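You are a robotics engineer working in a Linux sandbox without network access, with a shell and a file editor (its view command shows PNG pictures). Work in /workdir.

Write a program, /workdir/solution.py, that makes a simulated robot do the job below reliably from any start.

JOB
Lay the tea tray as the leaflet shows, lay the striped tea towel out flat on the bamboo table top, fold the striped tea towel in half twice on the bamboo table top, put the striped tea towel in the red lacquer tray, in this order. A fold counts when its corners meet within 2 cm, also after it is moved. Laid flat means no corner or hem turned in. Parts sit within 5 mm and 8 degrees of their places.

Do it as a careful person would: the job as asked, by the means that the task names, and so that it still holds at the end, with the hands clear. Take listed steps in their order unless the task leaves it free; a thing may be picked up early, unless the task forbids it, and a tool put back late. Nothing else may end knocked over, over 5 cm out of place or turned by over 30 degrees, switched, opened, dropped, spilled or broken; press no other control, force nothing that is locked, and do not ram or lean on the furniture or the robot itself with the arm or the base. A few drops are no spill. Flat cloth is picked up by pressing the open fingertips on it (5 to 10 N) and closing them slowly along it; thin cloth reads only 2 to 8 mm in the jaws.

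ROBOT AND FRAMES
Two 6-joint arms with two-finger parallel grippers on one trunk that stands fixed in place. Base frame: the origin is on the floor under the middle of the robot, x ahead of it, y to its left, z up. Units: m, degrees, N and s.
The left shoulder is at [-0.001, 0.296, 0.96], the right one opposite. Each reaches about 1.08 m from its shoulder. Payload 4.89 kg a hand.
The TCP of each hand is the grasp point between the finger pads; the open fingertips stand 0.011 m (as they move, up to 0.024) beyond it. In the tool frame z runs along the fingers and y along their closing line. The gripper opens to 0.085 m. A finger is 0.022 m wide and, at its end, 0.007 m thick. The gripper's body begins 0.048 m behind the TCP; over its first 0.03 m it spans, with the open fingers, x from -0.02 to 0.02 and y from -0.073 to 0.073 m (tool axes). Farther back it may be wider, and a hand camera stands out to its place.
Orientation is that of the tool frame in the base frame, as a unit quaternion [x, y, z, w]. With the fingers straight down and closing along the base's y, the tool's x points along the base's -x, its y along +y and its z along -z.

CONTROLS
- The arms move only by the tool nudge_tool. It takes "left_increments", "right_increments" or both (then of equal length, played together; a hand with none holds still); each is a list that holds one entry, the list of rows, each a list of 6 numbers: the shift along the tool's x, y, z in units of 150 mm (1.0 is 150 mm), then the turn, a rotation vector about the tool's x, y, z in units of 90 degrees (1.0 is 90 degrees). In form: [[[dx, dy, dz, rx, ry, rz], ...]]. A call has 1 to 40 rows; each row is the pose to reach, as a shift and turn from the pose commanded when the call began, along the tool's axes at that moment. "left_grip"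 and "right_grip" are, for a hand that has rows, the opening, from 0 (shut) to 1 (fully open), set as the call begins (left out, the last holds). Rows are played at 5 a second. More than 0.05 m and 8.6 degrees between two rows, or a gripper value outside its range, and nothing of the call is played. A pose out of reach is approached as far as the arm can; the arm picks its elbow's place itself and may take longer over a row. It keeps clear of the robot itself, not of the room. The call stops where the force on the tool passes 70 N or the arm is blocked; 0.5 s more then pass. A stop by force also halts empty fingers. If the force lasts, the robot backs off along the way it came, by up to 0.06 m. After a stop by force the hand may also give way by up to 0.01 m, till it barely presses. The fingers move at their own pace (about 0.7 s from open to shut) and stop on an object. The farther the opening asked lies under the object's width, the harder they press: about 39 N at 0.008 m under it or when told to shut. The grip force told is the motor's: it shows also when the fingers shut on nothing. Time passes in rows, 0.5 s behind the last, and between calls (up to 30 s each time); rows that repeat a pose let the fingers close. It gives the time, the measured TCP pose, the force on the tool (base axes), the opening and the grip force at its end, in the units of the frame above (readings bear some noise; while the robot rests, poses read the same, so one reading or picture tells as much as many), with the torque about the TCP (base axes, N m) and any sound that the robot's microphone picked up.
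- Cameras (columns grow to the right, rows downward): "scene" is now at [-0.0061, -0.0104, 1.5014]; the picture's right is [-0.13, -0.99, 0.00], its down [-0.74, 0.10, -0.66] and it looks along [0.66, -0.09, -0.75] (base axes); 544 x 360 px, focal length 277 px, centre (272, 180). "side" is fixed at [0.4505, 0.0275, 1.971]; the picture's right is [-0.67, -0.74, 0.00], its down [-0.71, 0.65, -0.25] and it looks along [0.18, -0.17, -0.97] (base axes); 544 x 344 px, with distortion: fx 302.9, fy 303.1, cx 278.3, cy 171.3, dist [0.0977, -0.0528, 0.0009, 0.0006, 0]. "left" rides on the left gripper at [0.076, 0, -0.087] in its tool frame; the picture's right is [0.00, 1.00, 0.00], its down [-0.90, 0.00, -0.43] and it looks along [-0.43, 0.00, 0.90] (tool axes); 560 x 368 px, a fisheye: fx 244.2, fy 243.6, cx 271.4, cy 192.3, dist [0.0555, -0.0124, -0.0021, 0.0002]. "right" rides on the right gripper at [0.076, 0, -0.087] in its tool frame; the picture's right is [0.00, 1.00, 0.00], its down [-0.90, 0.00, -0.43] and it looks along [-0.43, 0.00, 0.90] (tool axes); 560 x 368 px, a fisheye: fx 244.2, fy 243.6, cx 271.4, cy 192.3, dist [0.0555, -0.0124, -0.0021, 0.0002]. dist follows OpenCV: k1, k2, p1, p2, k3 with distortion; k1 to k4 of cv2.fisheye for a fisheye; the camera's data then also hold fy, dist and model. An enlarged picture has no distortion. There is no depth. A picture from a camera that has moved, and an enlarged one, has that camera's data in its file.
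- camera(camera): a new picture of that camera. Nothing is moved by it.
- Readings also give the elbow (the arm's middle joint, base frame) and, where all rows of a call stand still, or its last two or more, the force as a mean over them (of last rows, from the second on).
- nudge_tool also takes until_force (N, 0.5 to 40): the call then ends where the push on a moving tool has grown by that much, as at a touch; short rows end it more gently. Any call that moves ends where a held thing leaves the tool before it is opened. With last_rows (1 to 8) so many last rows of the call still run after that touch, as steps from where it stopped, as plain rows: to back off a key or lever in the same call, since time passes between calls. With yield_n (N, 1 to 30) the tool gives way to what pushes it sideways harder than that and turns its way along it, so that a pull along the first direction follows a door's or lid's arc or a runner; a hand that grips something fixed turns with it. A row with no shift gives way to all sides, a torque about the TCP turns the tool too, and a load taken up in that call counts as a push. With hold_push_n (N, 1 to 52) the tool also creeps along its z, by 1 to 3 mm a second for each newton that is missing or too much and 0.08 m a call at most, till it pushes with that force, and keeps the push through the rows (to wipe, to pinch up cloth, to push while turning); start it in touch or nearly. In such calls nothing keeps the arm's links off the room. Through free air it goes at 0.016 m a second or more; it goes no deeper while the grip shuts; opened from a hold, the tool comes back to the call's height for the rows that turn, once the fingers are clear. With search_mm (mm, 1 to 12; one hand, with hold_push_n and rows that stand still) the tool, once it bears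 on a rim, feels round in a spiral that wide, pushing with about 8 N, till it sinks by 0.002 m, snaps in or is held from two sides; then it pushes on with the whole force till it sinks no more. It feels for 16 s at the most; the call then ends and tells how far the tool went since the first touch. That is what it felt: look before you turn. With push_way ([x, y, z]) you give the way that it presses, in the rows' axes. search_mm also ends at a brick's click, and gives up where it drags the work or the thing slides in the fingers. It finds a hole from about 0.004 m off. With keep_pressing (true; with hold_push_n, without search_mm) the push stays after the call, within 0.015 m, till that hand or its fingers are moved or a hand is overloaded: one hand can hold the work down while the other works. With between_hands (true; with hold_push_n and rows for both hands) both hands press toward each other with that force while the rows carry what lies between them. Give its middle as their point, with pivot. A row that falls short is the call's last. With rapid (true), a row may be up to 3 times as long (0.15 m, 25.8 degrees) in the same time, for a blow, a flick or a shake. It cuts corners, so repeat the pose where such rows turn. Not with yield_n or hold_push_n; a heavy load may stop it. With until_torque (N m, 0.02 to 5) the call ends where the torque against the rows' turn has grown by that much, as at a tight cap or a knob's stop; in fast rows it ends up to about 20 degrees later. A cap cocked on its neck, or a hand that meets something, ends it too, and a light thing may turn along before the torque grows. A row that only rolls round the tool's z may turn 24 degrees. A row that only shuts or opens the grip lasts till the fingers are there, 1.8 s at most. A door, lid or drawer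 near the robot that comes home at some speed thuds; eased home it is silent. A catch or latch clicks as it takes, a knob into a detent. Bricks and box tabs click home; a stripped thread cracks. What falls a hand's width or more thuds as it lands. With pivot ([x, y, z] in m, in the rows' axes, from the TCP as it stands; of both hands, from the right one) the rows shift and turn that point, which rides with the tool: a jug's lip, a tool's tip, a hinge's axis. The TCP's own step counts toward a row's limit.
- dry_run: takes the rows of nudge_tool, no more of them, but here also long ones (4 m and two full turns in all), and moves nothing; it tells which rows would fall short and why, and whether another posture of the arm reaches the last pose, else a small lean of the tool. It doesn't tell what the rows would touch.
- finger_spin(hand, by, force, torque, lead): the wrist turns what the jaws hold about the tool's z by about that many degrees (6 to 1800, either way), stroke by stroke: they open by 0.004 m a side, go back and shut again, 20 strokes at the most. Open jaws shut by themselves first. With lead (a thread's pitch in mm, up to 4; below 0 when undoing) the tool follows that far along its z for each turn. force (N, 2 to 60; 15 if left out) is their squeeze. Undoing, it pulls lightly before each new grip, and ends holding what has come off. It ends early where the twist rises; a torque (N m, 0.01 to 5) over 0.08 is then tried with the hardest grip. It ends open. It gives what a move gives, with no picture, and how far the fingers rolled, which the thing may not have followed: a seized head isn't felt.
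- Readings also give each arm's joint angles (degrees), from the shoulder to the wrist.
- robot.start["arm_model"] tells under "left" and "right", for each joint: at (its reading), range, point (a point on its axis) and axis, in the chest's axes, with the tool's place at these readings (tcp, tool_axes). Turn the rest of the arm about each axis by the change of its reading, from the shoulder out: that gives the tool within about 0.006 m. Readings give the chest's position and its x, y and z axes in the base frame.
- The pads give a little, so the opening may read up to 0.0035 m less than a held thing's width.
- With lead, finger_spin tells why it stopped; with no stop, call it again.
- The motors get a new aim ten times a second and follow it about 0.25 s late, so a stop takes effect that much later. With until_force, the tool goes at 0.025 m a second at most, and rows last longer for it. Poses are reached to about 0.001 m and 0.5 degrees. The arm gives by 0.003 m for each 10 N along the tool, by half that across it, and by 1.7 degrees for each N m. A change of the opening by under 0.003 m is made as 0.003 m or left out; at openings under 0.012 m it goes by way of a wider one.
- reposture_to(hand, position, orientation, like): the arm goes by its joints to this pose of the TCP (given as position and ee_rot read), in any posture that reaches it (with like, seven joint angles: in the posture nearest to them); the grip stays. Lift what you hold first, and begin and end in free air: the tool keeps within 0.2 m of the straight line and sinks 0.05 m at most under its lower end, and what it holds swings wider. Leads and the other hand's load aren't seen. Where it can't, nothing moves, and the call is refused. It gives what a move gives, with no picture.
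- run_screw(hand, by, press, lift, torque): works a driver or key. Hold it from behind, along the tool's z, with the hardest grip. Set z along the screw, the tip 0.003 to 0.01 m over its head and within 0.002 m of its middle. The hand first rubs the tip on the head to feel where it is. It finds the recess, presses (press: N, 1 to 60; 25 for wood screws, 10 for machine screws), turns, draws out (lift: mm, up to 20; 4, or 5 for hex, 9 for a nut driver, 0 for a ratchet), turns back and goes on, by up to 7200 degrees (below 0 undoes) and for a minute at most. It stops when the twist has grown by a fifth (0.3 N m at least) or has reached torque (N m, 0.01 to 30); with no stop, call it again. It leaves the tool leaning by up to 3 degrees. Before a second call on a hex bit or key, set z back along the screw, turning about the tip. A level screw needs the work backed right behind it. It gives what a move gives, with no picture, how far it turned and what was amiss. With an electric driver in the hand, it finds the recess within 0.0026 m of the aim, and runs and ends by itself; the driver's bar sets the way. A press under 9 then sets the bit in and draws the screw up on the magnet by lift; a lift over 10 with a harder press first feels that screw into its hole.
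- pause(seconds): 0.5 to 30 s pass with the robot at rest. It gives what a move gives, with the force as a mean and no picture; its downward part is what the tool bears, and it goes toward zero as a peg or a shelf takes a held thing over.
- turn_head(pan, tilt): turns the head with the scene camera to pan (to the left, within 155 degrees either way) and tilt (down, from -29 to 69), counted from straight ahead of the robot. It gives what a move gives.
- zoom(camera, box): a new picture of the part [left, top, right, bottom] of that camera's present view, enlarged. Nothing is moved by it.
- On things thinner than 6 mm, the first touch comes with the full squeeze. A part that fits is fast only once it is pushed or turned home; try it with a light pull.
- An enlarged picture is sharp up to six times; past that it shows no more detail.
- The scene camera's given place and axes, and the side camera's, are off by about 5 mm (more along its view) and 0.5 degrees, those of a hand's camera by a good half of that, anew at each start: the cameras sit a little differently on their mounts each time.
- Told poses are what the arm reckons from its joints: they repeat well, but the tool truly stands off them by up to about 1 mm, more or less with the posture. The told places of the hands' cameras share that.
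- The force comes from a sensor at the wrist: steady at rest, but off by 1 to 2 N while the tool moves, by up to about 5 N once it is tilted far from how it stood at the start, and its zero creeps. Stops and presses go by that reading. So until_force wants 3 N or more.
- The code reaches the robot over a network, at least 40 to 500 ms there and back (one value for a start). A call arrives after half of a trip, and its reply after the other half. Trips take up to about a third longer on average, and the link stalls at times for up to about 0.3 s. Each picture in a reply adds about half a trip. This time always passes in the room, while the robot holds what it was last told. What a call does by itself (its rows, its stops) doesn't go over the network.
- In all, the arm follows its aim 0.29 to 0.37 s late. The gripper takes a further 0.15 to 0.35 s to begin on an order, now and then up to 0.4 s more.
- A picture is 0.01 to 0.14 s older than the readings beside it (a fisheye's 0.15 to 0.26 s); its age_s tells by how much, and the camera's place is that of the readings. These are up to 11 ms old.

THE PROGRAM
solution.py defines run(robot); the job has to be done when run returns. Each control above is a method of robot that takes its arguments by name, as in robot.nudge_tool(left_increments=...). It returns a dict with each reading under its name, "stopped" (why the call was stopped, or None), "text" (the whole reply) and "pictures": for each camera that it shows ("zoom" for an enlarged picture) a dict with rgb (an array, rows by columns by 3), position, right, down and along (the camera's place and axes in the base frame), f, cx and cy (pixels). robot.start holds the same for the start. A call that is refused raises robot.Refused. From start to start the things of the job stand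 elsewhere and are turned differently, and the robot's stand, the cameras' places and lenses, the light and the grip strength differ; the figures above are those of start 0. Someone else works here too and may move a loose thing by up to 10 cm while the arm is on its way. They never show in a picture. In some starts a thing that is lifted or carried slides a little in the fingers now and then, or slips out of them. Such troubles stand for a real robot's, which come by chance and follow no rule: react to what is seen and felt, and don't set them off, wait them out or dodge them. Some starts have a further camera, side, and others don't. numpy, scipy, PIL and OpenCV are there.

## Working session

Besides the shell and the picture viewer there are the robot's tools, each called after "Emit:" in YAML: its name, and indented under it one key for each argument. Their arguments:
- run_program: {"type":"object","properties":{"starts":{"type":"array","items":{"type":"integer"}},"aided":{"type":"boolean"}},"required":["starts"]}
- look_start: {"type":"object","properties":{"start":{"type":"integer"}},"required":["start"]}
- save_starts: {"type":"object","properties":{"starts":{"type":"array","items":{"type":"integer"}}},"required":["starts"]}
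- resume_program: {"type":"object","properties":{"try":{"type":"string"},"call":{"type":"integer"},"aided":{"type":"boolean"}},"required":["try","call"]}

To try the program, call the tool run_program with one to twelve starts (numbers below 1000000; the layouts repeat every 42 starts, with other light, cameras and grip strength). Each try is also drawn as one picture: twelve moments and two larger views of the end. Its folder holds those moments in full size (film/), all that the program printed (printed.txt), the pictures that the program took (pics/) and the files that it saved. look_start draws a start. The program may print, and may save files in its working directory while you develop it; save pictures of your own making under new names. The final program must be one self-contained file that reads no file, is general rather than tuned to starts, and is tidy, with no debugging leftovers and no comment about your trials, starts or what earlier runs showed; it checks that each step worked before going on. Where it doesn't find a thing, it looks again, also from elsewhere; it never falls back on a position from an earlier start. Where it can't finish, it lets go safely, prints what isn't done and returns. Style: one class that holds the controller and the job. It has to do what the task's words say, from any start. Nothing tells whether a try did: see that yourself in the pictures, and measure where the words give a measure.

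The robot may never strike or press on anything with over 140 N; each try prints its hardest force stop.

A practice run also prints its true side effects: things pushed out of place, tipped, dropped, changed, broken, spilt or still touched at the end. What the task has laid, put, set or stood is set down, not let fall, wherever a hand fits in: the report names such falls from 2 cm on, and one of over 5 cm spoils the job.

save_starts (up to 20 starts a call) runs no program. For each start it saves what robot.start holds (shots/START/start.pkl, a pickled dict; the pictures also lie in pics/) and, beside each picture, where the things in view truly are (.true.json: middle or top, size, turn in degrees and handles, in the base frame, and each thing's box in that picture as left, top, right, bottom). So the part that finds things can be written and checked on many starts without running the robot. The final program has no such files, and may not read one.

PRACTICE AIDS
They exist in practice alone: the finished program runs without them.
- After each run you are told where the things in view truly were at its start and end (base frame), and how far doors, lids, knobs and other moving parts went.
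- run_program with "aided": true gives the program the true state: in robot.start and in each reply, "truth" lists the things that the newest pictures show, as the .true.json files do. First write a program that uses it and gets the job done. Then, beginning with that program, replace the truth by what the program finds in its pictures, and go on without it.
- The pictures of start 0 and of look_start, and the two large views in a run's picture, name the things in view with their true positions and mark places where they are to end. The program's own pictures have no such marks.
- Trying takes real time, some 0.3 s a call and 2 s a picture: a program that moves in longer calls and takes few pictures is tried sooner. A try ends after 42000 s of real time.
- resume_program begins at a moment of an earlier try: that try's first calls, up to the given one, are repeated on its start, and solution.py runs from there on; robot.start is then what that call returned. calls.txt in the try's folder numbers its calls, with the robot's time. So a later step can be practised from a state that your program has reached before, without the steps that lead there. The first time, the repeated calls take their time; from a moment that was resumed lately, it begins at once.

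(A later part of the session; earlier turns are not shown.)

```bash
cd /workdir; cat src/30_clothvision.py; cat dev/t32.py; cat dev/e30.py; cat dev/mk.sh
```

```text
def towel_view(pic, centre, half, front, back=np.inf, height=0.002):
    """The table from above: its points, and which of them are towel, teal cloth, paper, and in view.
    What is pale before the table's front or behind the leaflet's foot is no stripe."""
    points = grid(centre, half, VIEW_STEP, TABLE + height)
    tone, seen = sample(pic, points)
    made = materials(tone)
    teal = grown(grown(made["teal"] & seen & (tone[..., 0] < 0.75), -1), 1)
    green, blue = hues(tone)
    pale = (green > 0.08) & (blue > 0.19) & (blue + green > 0.29) & seen & (points[..., 0] > front)
    cloth = grown(grown(teal | pale & grown(teal, 11) & (points[..., 0] < back - 0.004), 2), -2)
    cloth = grown(grown(ndimage.binary_fill_holes(cloth), -1), 1)
    paper = grown(largest(grown(pale & ~cloth, -4), points[..., 0] > back), 4)
    return {"points": points, "towel": largest(cloth, teal), "teal": teal, "paper": paper, "seen": seen}


def covered(view):
    """The area that the towel covers, as a share of its whole."""
    return view["towel"].sum() * VIEW_STEP ** 2 / TOWEL.prod()


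def extent(view):
    """The towel's greatest length as it lies."""
    return np.ptp(view["points"][view["towel"]][:, :2] @ towards(np.arange(0, 180, 10)).T, axis=0).max()


def outline(view):
    """The towel's outline in even steps, anticlockwise, and where it is the towel's own edge."""
    contours, _ = cv2.findContours(view["towel"].astype(np.uint8), cv2.RETR_EXTERNAL, cv2.CHAIN_APPROX_NONE)
    if not contours or len(contours[0]) < 60:
        return np.zeros((0, 2)), np.zeros(0, bool)
    j, i = contours[0][:, 0].T
    line = ndimage.gaussian_filter1d(view["points"][i, j, :2], 1.0, axis=0, mode="wrap")
    own = ndimage.binary_erosion(view["seen"], iterations=3)[i, j]
    along = vec(0, np.cumsum(norm(np.diff(line, axis=0))))
    even = np.arange(0, along[-1], VIEW_STEP)
    return np.stack([np.interp(even, along, c) for c in line.T], 1), np.interp(even, along, own) > 0.5


def stripe_edges(view, inside):
    """The stripes' edges within a mask, as complex numbers: the squares of the tone's slopes."""
    gx, gy = np.gradient(cv2.GaussianBlur(view["teal"].astype(np.float32), (0, 0), 1.5))
    return ((gx + 1j * gy) ** 2)[inside]


def stripe_heading(view, centre, radius):
    """Which way the stripes run about a point."""
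    inside = grown(view["towel"], -3) & (norm(view["points"][..., :2] - centre[:2]) < radius)
    return np.angle(stripe_edges(view, inside).sum(), deg=True) / 2 + 90


def rucked(view):
    """Whether stripes bend or break off well inside the outline, as they do where the top layer is out of place."""
    edges = stripe_edges(view, grown(view["towel"], -8))
    askew = np.abs(np.angle(edges * edges.sum().conj(), deg=True)) > 50
    return np.sqrt(np.abs(edges[askew])).sum() * VIEW_STEP > 0.02


def find_tips(view):
    """The points of the outline as (tip, inward way, flaw); a true corner lying flat has a flaw under 1.
    The tip is where the hems meet, even if the cloth is curled there."""
    line, own = outline(view)
    before, after = (np.roll(line, k, axis=0) - line for k in (22, -22))
    angles = (heading(before.T) - heading(after.T)) % 360
    tips, steps = [], np.arange(12, 32)
    for i in np.flatnonzero((angles < 135) & (angles == ndimage.minimum_filter1d(angles, 31, mode="wrap"))):
        arms = [(i + side * steps) % len(line) for side in (-1, 1)]
        if not own[i] or own[np.hstack(arms)].mean() < 0.7:
            continue
        fits = [np.polyfit(steps, line[arm], 1) for arm in arms]
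        (a, p), (b, q) = [(unit(slope), start) for slope, start in fits]
        bent = max(norm(np.vander(steps, 2) @ fit - line[arm]).max() for fit, arm in zip(fits, arms))
        meeting = p + a * np.linalg.lstsq(np.c_[a, -b], q - p, rcond=None)[0][0]
        blunt, inward = norm(meeting - line).min(), unit(a + b)
        flaws = (abs((heading(a) - heading(b)) % 360 - 90) / 20, bent / 0.003, blunt / 0.015)
        tips.append((meeting if blunt < 0.014 else line[i], inward, norm(flaws)))
    return tips


def end_of(view, line, way):
    """The towel's outermost point in some way, and the way from there into the cloth."""
    tip = line[np.argmax(line @ way)]
    cloth = view["points"][view["towel"]][:, :2]
    return tip, unit(cloth[norm(cloth - tip) < 0.05].mean(0) - tip)


def plain_length(view, start, way):
    """How far a narrow band runs from a point before it meets a stripe or leaves the cloth."""
    band = np.arange(0.01, 0.15, VIEW_STEP)[:, None, None] * towards(way) + np.outer((-0.004, 0.004), towards(way + 90))
    cells = np.moveaxis((start + band - view["points"][0, 0, :2]) / VIEW_STEP, -1, 0)
    return VIEW_STEP * np.cumprod(ndimage.map_coordinates(view["teal"], cells, order=0).all(1)).sum()


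def short_edges(view):
    """The short edges that lie open behind a doubled towel, the clearest first; no stripe crosses them.
    For each: the hand for its corner, the corner, the ways along it and into the cloth, and its other end."""
    (line, _), edges = outline(view), []
    for tip, middle, flaw in find_tips(view):
        for hand in HANDS:
            along, inward = towards(heading(middle) + 45 * SIDE[hand] * np.array([1, -1]))
            plain = max(plain_length(view, tip + depth * inward, heading(along) + askew)
                        for depth in (0.02, 0.026) for askew in (-8, 0, 8))
            beside = (np.abs((line - tip) @ inward) < 0.07) & (norm(line - tip) < TOWEL[1] + 0.02)
            end = end_of(view, line[beside], along - 0.3 * inward)
            lacking = abs(norm(end[0] - tip) - TOWEL[1])
            crossing = wrap(stripe_heading(view, tip + 0.08 * along + 0.02 * inward, 0.04) - heading(along), 180)
            if flaw < 2 and tip[0] > line[:, 0].mean() and (plain > 0.07 or abs(crossing) < 25) and lacking < 0.08:
                edges.append((flaw + 20 * lacking - 10 * plain, hand, tip, along, inward, end))
    return [edge[1:] for edge in sorted(edges, key=lambda edge: edge[0])]


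def lies_open(view):
    """Whether most of the towel is spread, with its stripes running across the table's depth."""
    middle = view["points"][view["towel"]].mean(0)
    return covered(view) > 0.65 and abs(wrap(stripe_heading(view, middle, 0.12) - 90, 180)) < 30


def edge_ends(view, way):
    """For each hand, its corner of the edge that faces that way: (tip, way along the hem, way inward)."""
    (line, _), tips, ends = outline(view), find_tips(view), {}
    turn = wrap(stripe_heading(view, line.mean(0), 0.12) - 90, 180)
    for hand in HANDS:
        outward = towards(heading(way + SIDE[hand] * Y) + turn)
        end = line[np.argmax(line @ outward)]
        near = [t for t in tips if norm(t[0] - end) < 0.025 and t[1] @ outward < -0.9]
        tip, inward, _ = min(near + [(end, -outward, 3.0)], key=lambda t: t[2])
        ends[hand] = (tip, *towards(heading(inward) + 45 * SIDE[hand] * way[0] * np.array([1, -1])))
    return ends


def fit_sheet(view):
    """The four corners of the towel as it lies (near right, far right, far left, near left), and the
    largest distance between its outline and the straight sides, away from the corners."""
    line, own = outline(view)
    if len(line) == 0 or own.mean() < 0.9:
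        return None
    box = cv2.boxPoints(cv2.minAreaRect(line.astype(np.float32))).astype(float)
    corners = box[np.argsort(heading((box - box.mean(0)).T))]
    for _ in range(2):
        sides = []
        nearest = side_distances(line, corners).argmin(0)
        for k in range(4):
            if np.sum(nearest == k) < 10:
                return None
            sides.append(cv2.fitLine(1000 * line[nearest == k], cv2.DIST_HUBER, 0, 0.01, 0.001).reshape(2, 2))
        corners = np.array([p + a * np.linalg.lstsq(np.c_[a, -b], q - p, rcond=None)[0][0]
                            for (a, p), (b, q) in zip(np.roll(sides, 1, axis=0), sides)]) / 1000
    plain = line[norm(line - corners[:, None]).min(0) > 0.04]
    return corners, np.percentile(vec(0, side_distances(plain, corners).min(0)), 99)


def lies_as(view, size, slack=0.016, blunt=0.013, over=(0.012, 0.012)):
    """The towel's corners if it covers a neat rectangle of that size (along x, along y), else None."""
    sheet, uneven = fit_sheet(view) or (None, np.inf)
    if uneven > slack or (corner_gaps(view, sheet) > blunt).any() or rucked(view):
        return None
    excess = norm(np.roll(sheet, -1, axis=0) - sheet) - np.tile(size, 2)
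    return sheet if -slack < excess.min() and (excess < np.tile(over, 2)).all() else None


def corner_gaps(view, sheet):
    """How far the cloth stays from each corner; a curled one leaves a gap."""
    return norm(outline(view)[0] - sheet[:, None]).min(1)


def height_of_tip(pic, corner, back):
    """How high over a corner's place the line of sight passes that grazes the cloth there."""
    view, eye = towel_view(pic, corner, 0.06, -np.inf, back), pic["position"]
    way = unit(corner - eye[:2])
    beyond = ((view["points"][view["towel"]][:, :2] - corner) @ way).max(initial=0)
    return (eye[2] - TABLE) * beyond / (norm(corner - eye[:2]) + beyond)


def side_distances(points, corners):
    sides = (np.roll(corners, -1, axis=0) - corners)[:, None]
    offsets = points - corners[:, None]
    share = np.clip((offsets * sides).sum(-1) / (sides ** 2).sum(-1), 0, 1)
    return norm(offsets - share[..., None] * sides)


def find_red_tray(pic, centre):
    """The red tray's middle and the heading of its length, or None."""
    points = grid(centre, 0.35, VIEW_STEP, TABLE + RED_RIM)
    tone, seen = sample(pic, points)
    red = largest(grown(grown(grown(materials(tone)["red"] & seen, 3), -6), 3))
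    if red.sum() < 0.25 * RED_TRAY.prod() / VIEW_STEP ** 2:
        return None
    middle, size, angle = cv2.minAreaRect(points[red][:, :2].astype(np.float32))
    if np.abs(np.sort(size)[::-1] - RED_TRAY).max() > 0.015:
        return None
    return np.array(middle), wrap(angle + 90 * (size[0] < size[1]), 180)


def depth_in(red_tray, points):
    """How far inside the red tray's outline points lie."""
    middle, turn = red_tray
    return (RED_TRAY / 2 - np.abs((points[..., :2] - middle) @ rot(Z, turn)[:2, :2])).min(-1)
from fake import *
import fake as K
def two(a):
    s=fake(*a); F=s.front; c=rect(vec(F+.198,s.lane),TOWEL); out=None
    look=lambda:s.look_down(vec(F+.2,s.lane+.03),.47,.31); s.survey=look
    nxt=iter([rect(vec(F+.12,s.lane),HALVED),rect(vec(F+.17,s.lane+.04),HALVED[::-1]),rect(vec(F+.128,s.lane+.04),HALVED[::-1]),rect(vec(F+.2,s.lane+.04),QUARTERED[::-1]),rect(vec(F+.2,s.lane+.04),QUARTERED[::-1]),rect(vec(F+.17,s.lane),QUARTERED),rect(vec(F+.068,s.lane),QUARTERED)])
    s.folded=lambda *a,**k:(look(),next(nxt))[1]; look()
    last=iter([rect(s.red_tray[0]-(.03,.03),QUARTERED[::-1],a[3]),rect(s.red_tray[0],QUARTERED[::-1],a[3])])
    K.towel_view=lambda *a,**k:1; K.lies_as=lambda *a,**k:next(last)
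    ends=[]; so=s.slip_off
    s.slip_off=lambda h,by:(ends.append(s.at('left')[3:].round().tolist()),so(h,by))
    try:
        for k in range(4): s.stroke_out(c,k,.046); look()
        K.height_of_tip=lambda *a:0
        for d in (-.015,.012):
            s.corner_height(c[1]+(d,0)); ends.append((s.at('right')[3:].round().tolist(),(s.frame('right')[0]+s.frame('right')[1]@(.076,0,-.087)-vec(c[1]+(d,0),TABLE)).round(3).tolist()))
            for w,idx in ((-X,(3,0)),(X,(2,1))):
                y=s.take_edge({h:(c[i]+(d,0),-SIDE[h]*Y[:2],-w[:2]) for h,i in zip(HANDS,idx)}); ends.append(s.at('right')[3:].round().tolist())
                s.draw_over_edge(y); look()
        s.put_in_tray(s.second_fold(s.first_fold(c),.01))
    except RuntimeError as e: out=traceback.format_exc()[-400:]
    return a,out,s.notes,s.gaps,ends
if __name__=='__main__':
    import multiprocessing as mp
    for r in mp.Pool(2).imap(two,[(.335,-.585,(.15,.765),0),(.535,-.69,(.3,.76),-19),(.335,-.69,(.23,.76),-24),(.535,-.585,(.15,.79),-5),(.38,-.585,(.31,.8),18),(.38,-.64,(.14,.75),2),(.485,-.64,(.3,.76),-3),(.535,-.635,(.3,.8),18)]): print(str(r).replace('np.float64','').replace('.0,',',').replace('.0]',']'))
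LIMIT=2500
def run(robot):
    global S
    s=S=Dev(robot)
    try:
        s.work(); s.log('END')
    except Exception: print(traceback.format_exc())
cd /workdir; cat src/[0-8]*.py dev/debug.py dev/hooks.py $1 > solution.py; python3 -c "import ast;ast.parse(open('solution.py').read())"
```

```bash
cd /workdir; cat dev/debug.py dev/hooks.py; cat dev/fake.py; cat dev/t95.py; cat dev/ed.py
```

```text
import time, pickle, traceback
np.set_printoptions(precision=4, suppress=True, linewidth=200)
class Dev(TeaJob):
    def __init__(s, robot):
        s.t0 = time.time(); s.n = 0; s.truth = {}; s.tag = ''
        s.note(robot.start)
        super().__init__(robot)
    def note(s, r):
        names = {t['name'] for t in r.get('truth', [])}
        for n in names: s.truth[n] = [t for t in r['truth'] if t['name'] == n]
    def call(s, name, **kw):
        r = super().call(name, **kw); s.n += 1; s.note(r)
        if r.get('stopped') and 'as much as was asked' not in r['stopped']: s.log('STOP', r['stopped'])
        for k in r:
            if 'sound' in k or 'heard' in k or 'short' in k: s.log(k, r[k])
        return r
    def log(s, *a): print(f"[{s.n}|{s.now['time_s']:.0f}s|{time.time()-s.t0:.0f}]", *a)
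    def look(s, hand, *a, **k): return s.keep(super().look(hand, *a, **k), hand)
    def look_ahead(self, at, radius):
        """An enlarged picture of a spot from the head's camera."""
        wide = self.first["pictures"]["scene"]
        size = np.array(wide["rgb"].shape[1::-1])
        half = wide["f"] * radius / norm(at - wide["position"])
        middle = np.clip(project(wide, at), half, size - half)
        pic = self.call("zoom", camera="scene", box=[int(v) for v in vec(middle - half, middle + half)])["pictures"]["zoom"]
        ahead = [b for h in HANDS for b in self.arm_blocks(h) if ((b - pic["position"]) @ pic["along"]).min() > 0.02]
        pic["mask"] = unhidden(pic, ahead)
        pic["tone"] = (pic["rgb"].astype(np.float32) + 1) / wood_colour(pic["rgb"], pic["mask"])
        return self.keep(pic,'scene')

    def gap(s):
        B=[np.vstack([arm_balls(s.arm[h],s.joints(h)),np.c_[s.frame(h)[0]+hand_hull(s.opening(h))@s.frame(h)[1].T,np.zeros(len(hand_hull(0)))]]) for h in HANDS]
        return (norm(B[0][:,None,:3]-B[1][None,:,:3])-B[0][:,3:]-B[1][:,3]).min()
    def play(s, rows, grip=None, **o):
        r=super().play(rows,grip,**o)
        for h,p in rows.items():
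            e=norm(s.at(h)[:3]-p[-1][:3])
            if e>.008 and not o: s.log('SHORT',h,brief(p[-1]),brief(s.at(h)),[(k,v) for k,v in s.now.items() if 'reach' in k],s.joints(h).round())
        if s.gap()<.015: s.log('GAP',s.gap())
        return r
    def cloth(s,tag):
        t=s.truth.get('striped tea towel')
        if t: s.log('TOWEL',tag,np.round((np.array(t[0]['own_corners'])-(s.front,s.wall,TABLE))*1000).astype(int).tolist(),t[0]['lies_open'],t[0]['top_z'],[s.opening(h) for h in HANDS])
    def snap(s,tag,z=.82):
        old,s.tag=s.tag,'snap'; s.look_ahead(vec(s.front+.17,s.wall+.5,z),.36); s.tag=old; s.cloth(tag)
    def keep(s, pic, hand):
        d = {k: v for k, v in pic.items() if k not in ('tone','rgb','mask')}
        d.update(png=cv2.imencode('.png',np.dstack([pic['rgb'],pic['mask']]))[1], truth=dict(s.truth), hand=hand, tag=s.tag, now={k:v for k,v in s.now.items() if k not in('pictures','truth')})
        pickle.dump(d, open(f'look{s.n:03d}.pkl', 'wb'))
        return pic

def brief(v):
    if isinstance(v, dict): return 'pic' if 'rgb' in v else {k: brief(x) for k, x in v.items()}
    if isinstance(v, np.ndarray): return v.round(4).tolist() if v.size <= 12 else f'arr{v.shape}'
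    if isinstance(v, (list, tuple)): return [brief(x) for x in v[:8]]
    if isinstance(v, (float, np.floating)): return round(float(v), 4)
    if isinstance(v, np.bool_): return bool(v)
    return v
def trace(*names):
    for name in names:
        def wrapit(name=name):
            f = getattr(TeaJob, name)
            def g(s, *a, **k):
                old, s.tag = s.tag, name
                r = f(s, *a, **k); s.tag = old
                s.log(name, brief(a), '->', brief(r)); return r
            setattr(Dev, name, g)
        wrapit()
def tracef(*names):
    for name in names:
        def wrapit(name=name):
            f = globals()[name]
            def g(*a, **k):
                r = f(*a, **k); print('   ', name, brief(a), '->', brief(r)); return r
            globals()[name] = g
        wrapit()
_logfile = open('log.txt', 'w')
_print = print
def print(*a, **k): _print(*a, **k, file=_logfile, flush=True)

import base64, zlib, types
def checkpoint(s, name=''):
    d = {k: v for k, v in s.__dict__.items() if k not in ('robot', 'first', 'now', 't0')}
    pickle.dump(d, open(f'state{s.n:03d}.pkl', 'wb')); s.log('CHECKPOINT', s.n, name)
def resumed(robot):
    blob = BLOBS[min(BLOBS, key=lambda t: abs(t - robot.start['time_s']))] if 'BLOBS' in globals() else BLOB
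    first, state = pickle.loads(zlib.decompress(base64.b64decode(blob)))
    s = Dev(types.SimpleNamespace(start=first)); s.robot = robot; s.__dict__.update(state)
    s.call('pause', seconds=0.5)
    return s
V={}; LIMIT=4800
trace('lower_part','take_part','set_part_down','locate','inspect_tray','hang_taut','take_ends','lay_doubled','take_short_edge','take_edge','draw_over_edge','lay_flat','stroke_out','take_outermost','put_leaflet_back','put_towel_down','put_in_tray','settle_in_tray','find_red_tray','lay_tea_tray')
_brief=brief
def brief(v): return 'view' if isinstance(v,dict) and 'towel' in v else _brief(v)
def carry(s,*a,**k):
    try: TeaJob.carry(s,*a,**k)
    finally: s.snap('carry')
def pinch(s,p,*a,**k):
    n=s.n
    try: TeaJob.pinch(s,p,*a,**k)
    finally: s.log('pinch',brief(p),'retry' if s.n-n>5+5*k.get('layered',0) else '',[s.opening(h) for h in p])
    if 'layered' in k or 'force' in k: peek(s,'pinched',list(p),.06)
def slip_off(s,hands,by):
    peek(s,'laid',hands,.09); TeaJob.slip_off(s,hands,by)
def survey(s,*a):
    old,s.tag=s.tag,'survey'; v=TeaJob.survey(s,*a); s.tag=old; return v
Dev.carry=carry; Dev.pinch=pinch; Dev.survey=survey; Dev.slip_off=slip_off; _lies=lies_as
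def lies_as(view,size,*tol,**k):
    r=fit_sheet(view); ok=_lies(view,size,*tol,**k); S.cloth('check%d'%round(np.log2(TOWEL.prod()/size.prod())))
    S.log('SHEET',ok is not None,r and (np.round(1000*norm(r[0]-np.roll(r[0],-1,0))).tolist(),brief(r[1]),np.round(1000*norm(outline(view)[0]-r[0][:,None]).min(1)).tolist()),'area %.3f'%(view['towel'].sum()*VIEW_STEP**2/size.prod())); checkpoint(S)
    if time.time()-S.t0>LIMIT and size.prod()>.1: raise KeyError('time')
    return ok
def peek(s,tag,hands=('right',),r=.07):
    old,s.tag=s.tag,tag
    for h in hands: s.look(h,s.tip(h),r)
    s.tag=old; s.cloth(tag); s.log('   tips',[np.round(1000*(s.tip(h)-(s.front,s.wall,TABLE))).tolist() for h in HANDS],[s.now[h+'_force'] for h in HANDS])
def meet(s,tag):
    c=np.array(s.truth['striped tea towel'][0]['own_corners']); d=norm(c[:,None]-c)[np.triu_indices(4,1)]
    s.log('MEET',tag,np.round(1000*d).astype(int).tolist())
def scoop(s,c,w):
    try: return TeaJob.scoop(s,c,w)
    finally: peek(s,'faces',list(c),.06)
Dev.scoop=scoop
exec(open('/workdir/dev/util.py').read())
exec(compile(''.join(open(f).read() for f in sorted(glob.glob('/workdir/src/[4-8]*.py'))),'job','exec'))
import types,traceback
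class Fake(TeaJob):
    def play(s,rows,grip=None,**o):
        s.now=dict(s.now); who=[f.name for f in traceback.extract_stack() if f.filename=='job'][:2]
        for k in list(range(0,len(next(iter(rows.values()))),3))+[-1]:
            for h,P in rows.items():
                j=s.posture(h,P[k])
                if j is None:
                    j=s.joints(h)
                    s.notes.add((h,*who,str((P[k]-vec(s.front,s.lane,TABLE,0,0,0)).round(2).tolist())))
                J=np.array(s.now[h+'_joint angles']); J[s.arm[h]['keep']]=j
                s.now.update({h+'_position':P[k][:3],h+'_ee_rot':Rotation.from_matrix(axes(P[k])).as_quat(),h+'_joint angles':J})
                if grip is not None: s.now[h+'_gripper_width']=max(grip,.003)
            B=[np.vstack([arm_balls(s.arm[h],s.joints(h)),np.c_[s.frame(h)[0]+hand_hull(s.opening(h))@s.frame(h)[1].T,np.zeros(len(hand_hull(0)))]]) for h in HANDS]
            for h,b in zip(HANDS,B):
                m,t=s.red_tray; over=(np.abs((b[:,:2]-m)@rot(Z,t)[:2,:2])<RED_TRAY/2+.003).all(1); b=b[norm(b[:,:3]-s.tip(h))>.0]
                far=norm(b[:,:3]-s.tip(h))>.06; top=np.maximum(TABLE+.018*over,map_height(s.fix,b[:,:3]))
                c=(np.hypot(np.maximum(s.front-b[:,0],0),np.maximum(b[:,2]-top,0))-b[:,3])[far].min()
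                w=forward(s.arm[h],s.joints(h))[2][4]
                if w[0]<.25 and w[2]<.865: s.gaps[('body',h,*who)]=min(round(w[2],3),s.gaps.get(('body',h,*who),1))
                w=s.wall_room(h,s.at(h),s.opening(h))
                if w is not None and w<.012: s.gaps[('wall',h,*who)]=min(round(w,3),s.gaps.get(('wall',h,*who),1))
                if c<.015: s.gaps[('room',h,*who)]=min(round(c,3),s.gaps.get(('room',h,*who),1))
            g=(norm(B[0][:,None,:3]-B[1][None,:,:3])-B[0][:,3:]-B[1][:,3]).min()
            if g<.012: s.gaps[tuple(who)]=min(round(g,3),s.gaps.get(tuple(who),1))
    def look(s,*a): return None
def fake(F,W,M,turn,back=.393):
    s=Fake(types.SimpleNamespace(start=pickle.load(open('/workdir/shots/0/start.pkl','rb')))); s.notes=set(); s.gaps={}
    s.front,s.wall,s.back,s.tray,s.red_tray=F,W,F+back,vec(F+.297,W+.15,90),(vec(F,W)+M,turn)
    s.seated={k:place_of(s.tray,k) for k in range(5)}
    globals()['find_red_tray']=lambda *a:s.red_tray
    s.fix=s.fixtures(); s.find_red_tray(); return s
def rect(c,size,a=0): return c+np.array([(-1,-1),(1,-1),(1,1),(-1,1)])*size/2@rot(Z,a)[:2,:2].T
def one(a):
    s=fake(*a); F=s.front; c=rect(vec(F+.198,s.lane),TOWEL); out=[]
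    def t(name,f):
        try: r=f(); return r
        except RuntimeError as e: out.append((name,str(e)))
    for w,idx in ((-X,(3,0)),(X,(2,1))):
        ends={h:(c[i],-SIDE[h]*Y[:2],-w[:2]) for h,i in zip(HANDS,idx)}
        y=t('edge',lambda:s.take_edge(ends)); out.append([s.at(h)[3:].round().tolist() for h in HANDS])
        if y: t('lay',lambda:(s.lay_flat if w[0]<0 else s.draw_over_edge)(y))
        t('look',lambda:s.look_down(vec(F+.2,s.lane+.03),.47,.31))
    s.take_edge({h:(c[i],-SIDE[h]*Y[:2],X[:2]) for h,i in zip(HANDS,(3,0))}); t('doubled',s.lay_doubled)
    for k in range(4): t('stroke',lambda:s.stroke_out(c,k)); out.append(s.at('left' if k>1 else 'right')[3:].round().tolist())
    nxt=iter([rect(vec(F+.195,s.lane+.045),TOWEL/(1,2)),rect(vec(F+.18,s.lane+.02),TOWEL/2),rect(s.red_tray[0]-.235*towards(a[3]+90),TOWEL[::-1]/2,a[3])])
    s.folded=lambda size:(s.look_down(vec(F+.2,s.lane+.03),.47,.31),next(nxt))[1]
    s.look_down(vec(F+.2,s.lane+.03),.47,.31)
    globals()['towel_view']=globals()['lies_as']=lambda *a:1
    t('fold',lambda:s.put_in_tray(s.fold_across(s.fold_lengthwise(c))))
    for h in HANDS: s.rest(h)
    return a,out,s.notes,s.gaps
if __name__=='__main__':
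    import multiprocessing as mp
    A=[(F,W,M,t) for F,W in ((.335,-.585),(.535,-.69)) for M,t in (((.31,.8),-5),((.23,.76),-24))]
    for r in mp.Pool(2).imap(one,A): print(str(r).replace('np.float64','').replace('.0,',',').replace('.0]',']'))
# every accepted flat: corner heights (FL NL NR FR) and what came of it
import re,sys,glob,ast,numpy as np
sp=lambda A,j=3:np.linalg.norm((A[:,None]-A)[...,:j],axis=-1).max()
rows=[]
for pat in sys.argv[1:]:
  for d in sorted(glob.glob(f'/workdir/runs/{pat}_start*')):
    seq=[]
    try: f=open(d+'/log.txt')
    except Exception: continue
    for l in f:
        m=re.match(r'\[(\d+)\|\d+s\|(\d+)\] (.*)',l)
        if not m: continue
        x=m[3]
        if x.startswith('TOWEL check'): k=int(x[11]); C=np.array(ast.literal_eval(re.search(r'\[\[.*\]\]',x)[0]),float)
        if x.startswith('SHEET'):
            g=re.search(r'\[([\d., ]*)\]\) area',x); seq.append((int(m[1]),k,C,'True' in x[:12],g and g[1].replace('.0','').replace(',','').split()))
    tries=0
    for i in range(len(seq)-1):
        if seq[i][1]==0 and seq[i+1][1]==1:
            tries+=1
            F=seq[i][2]; c=F[:,:2]-F[:,:2].mean(0); o=[np.argmax(c@w) for w in ((1,1),(-1,1),(-1,-1),(1,-1))]
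            j=i+1
            while j<len(seq) and seq[j][1]>0: j+=1
            part=seq[i+1:j]; Q=[s for s in part if s[1]==2]; last=part[-1]
            out=f"{d.split('/')[-1].replace('start','')}@{seq[i][0]} try{tries} own{o[0]} z {F[o,2].astype(int).tolist()} gap {[int(seq[i][4][k]) for k in (2,3,0,1)]} "
            if Q: out+=f"q {sp(Q[0][2]):.0f}/{sp(Q[0][2],2):.0f} g{Q[0][4] and Q[0][4][1]} top {Q[0][2][o[3],2]:.0f} dyNR {Q[0][2][o[2],1]-Q[0][2][o[:2],1].mean():+.0f} "+(f"end {sp(last[2]):.0f}/{sp(last[2],2):.0f}" if last[2][:,1].min()>700 else '')
            out+=('' if last[3] else ' REJ'+'hq'[last[1]-1])
            rows.append((F[o[3],2],F[o[1],2],out))
for r in sorted(rows): print(r[2])
def sub(f,a,b,new):
    f='/workdir/src/'+f; s=open(f).read(); i=s.index(a); j=s.index(b,i) if b else len(s); open(f,'w').write(s[:i]+new+s[j:])
def rep(f,a,b):
    f='/workdir/src/'+f; s=open(f).read(); assert s.count(a)==1,(a,s.count(a)); open(f,'w').write(s.replace(a,b))
```

```bash
cd /workdir/dev; time python3 t32.py; ls ../runs | tail -60; diff <(cat ../src_069/*.py) <(cat ../src/*.py)
```

```text
((0.335, -0.585, (0.15, 0.765), 0), None, set(), {('room', 'right', 'second_fold', 'scoop'): (0.004), ('room', 'left', 'second_fold', 'scoop'): (0.002), ('room', 'left', 'put_in_tray', 'scoop'): (0.012), ('room', 'left', 'put_in_tray', 'settle_in_tray'): (0.014)}, [([-65, 15, -32], [-0.082, 0.175, 0.088]), [90, 0, -10], [90, 0, 0], ([-65, 15, -32], [-0.082, 0.175, 0.088]), [90, 0, 0], [90, 0, 0], [-90, -35, -0], [-56, -29, -20]])
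((0.535, -0.69, (0.3, 0.76), -19), None, set(), {('room', 'right', 'second_fold', 'scoop'): (0.002), ('room', 'left', 'second_fold', 'scoop'): (0.002), ('room', 'left', 'put_in_tray', 'carry'): (0.0), ('room', 'left', 'put_in_tray', 'slip_off'): (0.0), ('room', 'left', 'put_in_tray', 'settle_in_tray'): (0.003)}, [([-65, 15, -32], [-0.082, 0.175, 0.088]), [90, 0, 0], [90, 0, 0], ([-65, 15, -32], [-0.082, 0.175, 0.088]), [90, 0, 0], [90, 0, 0], [-90, -19, -13], [-61, -7, -25]])
((0.335, -0.69, (0.23, 0.76), -24), None, set(), {('take_edge', 'pinch'): (-0.013), ('draw_over_edge', 'hang_taut'): (-0.006), ('room', 'right', 'second_fold', 'scoop'): (0.004), ('room', 'left', 'second_fold', 'scoop'): (0.002), ('room', 'left', 'put_in_tray', 'carry'): (0.005), ('room', 'left', 'put_in_tray', 'slip_off'): (0.002), ('room', 'left', 'put_in_tray', 'settle_in_tray'): (0.014)}, [([-65, 15, -32], [-0.082, 0.175, 0.088]), [-0, -20, 0], [90, 0, 0], ([-65, 15, -32], [-0.082, 0.175, 0.088]), [90, -0, -40], [90, 0, 0], [-90, -35, -0], [-66, -32, -14]])
((0.535, -0.585, (0.15, 0.79), -5), None, set(), {('room', 'right', 'second_fold', 'scoop'): (0.002), ('room', 'left', 'second_fold', 'scoop'): (0.002), ('room', 'left', 'put_in_tray', 'settle_in_tray'): (0.014)}, [([-65, 15, -32], [-0.082, 0.175, 0.088]), [90, 0, 0], [90, 0, 0], ([-65, 15, -32], [-0.082, 0.175, 0.088]), [90, 0, 0], [90, 0, 0], [-90, -26, -5], [-47, -26, -24]])
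((0.38, -0.585, (0.31, 0.8), 18), None, set(), {('room', 'right', 'second_fold', 'scoop'): (0.002), ('room', 'left', 'second_fold', 'scoop'): (0.002), ('room', 'left', 'put_in_tray', 'scoop'): (0.015), ('room', 'left', 'put_in_tray', 'carry'): (0.0), ('room', 'left', 'put_in_tray', 'slip_off'): (0.001)}, [([-65, 15, -32], [-0.082, 0.175, 0.088]), [90, 0, 0], [90, 0, 0], ([-65, 15, -32], [-0.082, 0.175, 0.088]), [90, 0, 0], [90, 0, 0], [-90, -35, -0], [-36, -20, -28]])
((0.38, -0.64, (0.14, 0.75), 2), None, set(), {('room', 'right', 'second_fold', 'scoop'): (0.002), ('room', 'left', 'second_fold', 'scoop'): (0.002), ('room', 'left', 'put_in_tray', 'scoop'): (0.012), ('room', 'left', 'put_in_tray', 'settle_in_tray'): (0.014)}, [([-65, 15, -32], [-0.082, 0.175, 0.088]), [90, 0, 0], [90, 0, 0], ([-65, 15, -32], [-0.082, 0.175, 0.088]), [90, 0, 0], [90, 0, 0], [-90, -35, -0], [-54, -28, -20]])
((0.485, -0.64, (0.3, 0.76), -3), None, set(), {('room', 'right', 'second_fold', 'scoop'): (0.002), ('room', 'left', 'second_fold', 'scoop'): (0.002), ('room', 'left', 'put_in_tray', 'carry'): (0.0), ('room', 'left', 'put_in_tray', 'slip_off'): (0.0), ('room', 'left', 'put_in_tray', 'settle_in_tray'): (0.0)}, [([-65, 15, -32], [-0.082, 0.175, 0.088]), [90, 0, 0], [90, 0, 0], ([-65, 15, -32], [-0.082, 0.175, 0.088]), [90, 0, 0], [90, 0, 0], [-90, -31, -3], [-46, -25, -25]])
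((0.535, -0.635, (0.3, 0.8), 18), None, set(), {('room', 'left', 'take_edge', 'pinch'): (0.013), ('room', 'right', 'second_fold', 'scoop'): (0.002), ('room', 'left', 'second_fold', 'scoop'): (0.002)}, [([-65, 15, -32], [-0.082, 0.175, 0.088]), [90, 0, 0], [90, 0, 0], ([-65, 15, -32], [-0.082, 0.175, 0.088]), [90, 0, 0], [90, 0, 0], [-90, -23, -9], [-27, -16, -31]])
067_start319
067_start320
067_start323
067_start324
067_start325
068_start337
068_start339
068_start341
068_start342
068_start343
068_start344
068_start345
068_start348
068_start349
068_start351
068_start358
068_start361
069_start378
069_start380
069_start381
069_start383
069_start384
069_start386
069_start388
069_start391
069_start397
069_start400
069_start405
069_start407
070_start421
070_start424
070_start427
070_start429
070_start431
070_start432
070_start434
070_start436
070_start437
070_start438
070_start440
070_start441
072_start441
073_start405
074_start463
074_start464
074_start469
074_start472
074_start473
074_start478
074_start479
074_start480
074_start483
074_start487
074_start489
074_start492
076_start489
077_start21
077_start483
078_start21
078_start483
55a56,57
> # With the elbow bent more than this, fingertips that shut along the table chatter hard against it.
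> CRAMPED = 144
57a60,61
> # The far right corner ends on top of the pile; if it stands higher than this, the towel is turned over.
> STANDING = 0.0025
567c571,572
<     """The pose of a hand that holds a part, tilted about the line between its pads."""
---
>     """The pose of a hand that holds a part, tilted about the line between its pads.
>     Fingertips that can't come down far beyond the grip reach that much farther ahead."""
572c577
<     return p + vec(axes(p)[:, 2] * (beyond - fingertip(width)), 0, 0, 0)
---
>     return p + pose(axes(p)[:, 2] * (beyond - fingertip(width)) + vec(unit(p[4:]), 0) * max(0.0085 - beyond, 0))
738a744,751
> def height_of_tip(pic, corner, back):
>     """How high over a corner's place the line of sight passes that grazes the cloth there."""
>     view, eye = towel_view(pic, corner, 0.06, -np.inf, back), pic["position"]
>     way = unit(corner - eye[:2])
>     beyond = ((view["points"][view["towel"]][:, :2] - corner) @ way).max(initial=0)
>     return (eye[2] - TABLE) * beyond / (norm(corner - eye[:2]) + beyond)
> 
> 
1293c1306,1307
<             if (hull[:, 2] > map_height(ground, hull)).all() and self.possible(hand, above(p, 0.03), opening):
---
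>             if ((hull[:, 2] > map_height(ground, hull)).all() and self.possible(hand, above(p, 0.03), opening)
>                     and self.posture(hand, above(p, 0.03))[2] < CRAMPED):
1406c1420
<         done = [lying]
---
>         done, allowed = [lying], STANDING
1412c1426,1427
<             if sheet is not None and len(curled) == 0:
---
>             standing = sheet is not None and self.corner_height(sheet[1]) > allowed
>             if sheet is not None and len(curled) == 0 and not standing:
1413a1429
>             allowed += 0.006 * standing
1417c1433
<                 if len(curled) and done[-1] != "stroked":
---
>                 if len(curled) and done[-1] != "stroked" and not standing:
1420c1436
<                         self.stroke_out(sheet, k, gaps[k])
---
>                         self.stroke_out(sheet, k, 0.022 + 2 * gaps[k])
1422c1438
<                     done.append(self.open_further(view, done, turn_over=len(curled) > 0))
---
>                     done.append(self.open_further(view, done, turn_over=sheet is not None))
1427a1444,1450
>     def corner_height(self, corner):
>         """How high the far right corner stands; seen from low over the towel, it then seems to jut out."""
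>         yaw = -65
>         spot = vec(corner - 0.075 * towards(yaw), TABLE + 0.045)
>         self.travel({"right": self.leaned("right", spot, yaw, 35 * towards(yaw))}, TABLE + 0.11, grip=OPEN)
>         return height_of_tip(self.look("right", vec(corner, TABLE), 0.06), corner, self.back)
> 
1563,1564c1586,1587
<     def stroke_out(self, sheet, k, gap):
<         """Strokes a curled corner outward with the shut fingertips, while the other hand holds the towel down."""
---
>     def stroke_out(self, sheet, k, length, folded=False):
>         """Strokes a corner outward with the shut fingertips, while the other hand holds the towel down."""
1565a1589
>         top, inset, lean = (TABLE + 0.0045, 0.04, 15) if folded else (TABLE + 0.001, 0.06, 0)
1567,1569c1591,1593
<         corner = self.leaned(hand, vec(sheet[k], TABLE + 0.0045), wrap(heading(outward) + 90, 180), opening=0)
<         start, end = (corner - pose(vec(inside * outward, 0)) for inside in (0.022 + 2 * gap, 0.006))
<         pin = self.leaned(other, vec(sheet[k - 2] + 0.06 * outward, TABLE + 0.001), -60 * SIDE[other], opening=0)
---
>         corner = self.leaned(hand, vec(sheet[k], top + 0.0035), wrap(heading(outward) + 90, 180), opening=0)
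>         start, end = (corner - pose(vec(inside * outward, 0)) for inside in (length, 0.006))
>         pin = self.leaned(other, vec(sheet[k - 2] + inset * outward, top), -60 * SIDE[other], lean * outward, 0)
1618c1642
<         sheet = self.folded(size, slack=0.03)
---
>         sheet = self.folded(size, slack=0.03, blunt=0.016)
1666c1690
<         """Takes one end of the towel by its corners and turns it over like a page.
---
>         """Takes one end of the towel by its corners and turns it over like a page, then smooths the loose corners.
1684c1708,1709
<         return self.folded(QUARTERED[::-1])
---
>         self.stroke_out(self.folded(QUARTERED[::-1], blunt=(0.013, 0.016, 0.025, 0.013)), 2, 0.052, folded=True)
>         return self.folded(QUARTERED[::-1], blunt=(0.013, 0.016, 0.013, 0.013))
1721c1746
<             sheet = lies_as(view, QUARTERED[::-1], blunt=(0.013, 0.013, 0.0085, 0.013), over=(0.007, 0.012))
---
>             sheet = lies_as(view, QUARTERED[::-1], blunt=(0.013, 0.016, 0.0085, 0.013), over=(0.007, 0.012))
real	0m44.582s
user	1m22.480s
sys	0m2.678s
```

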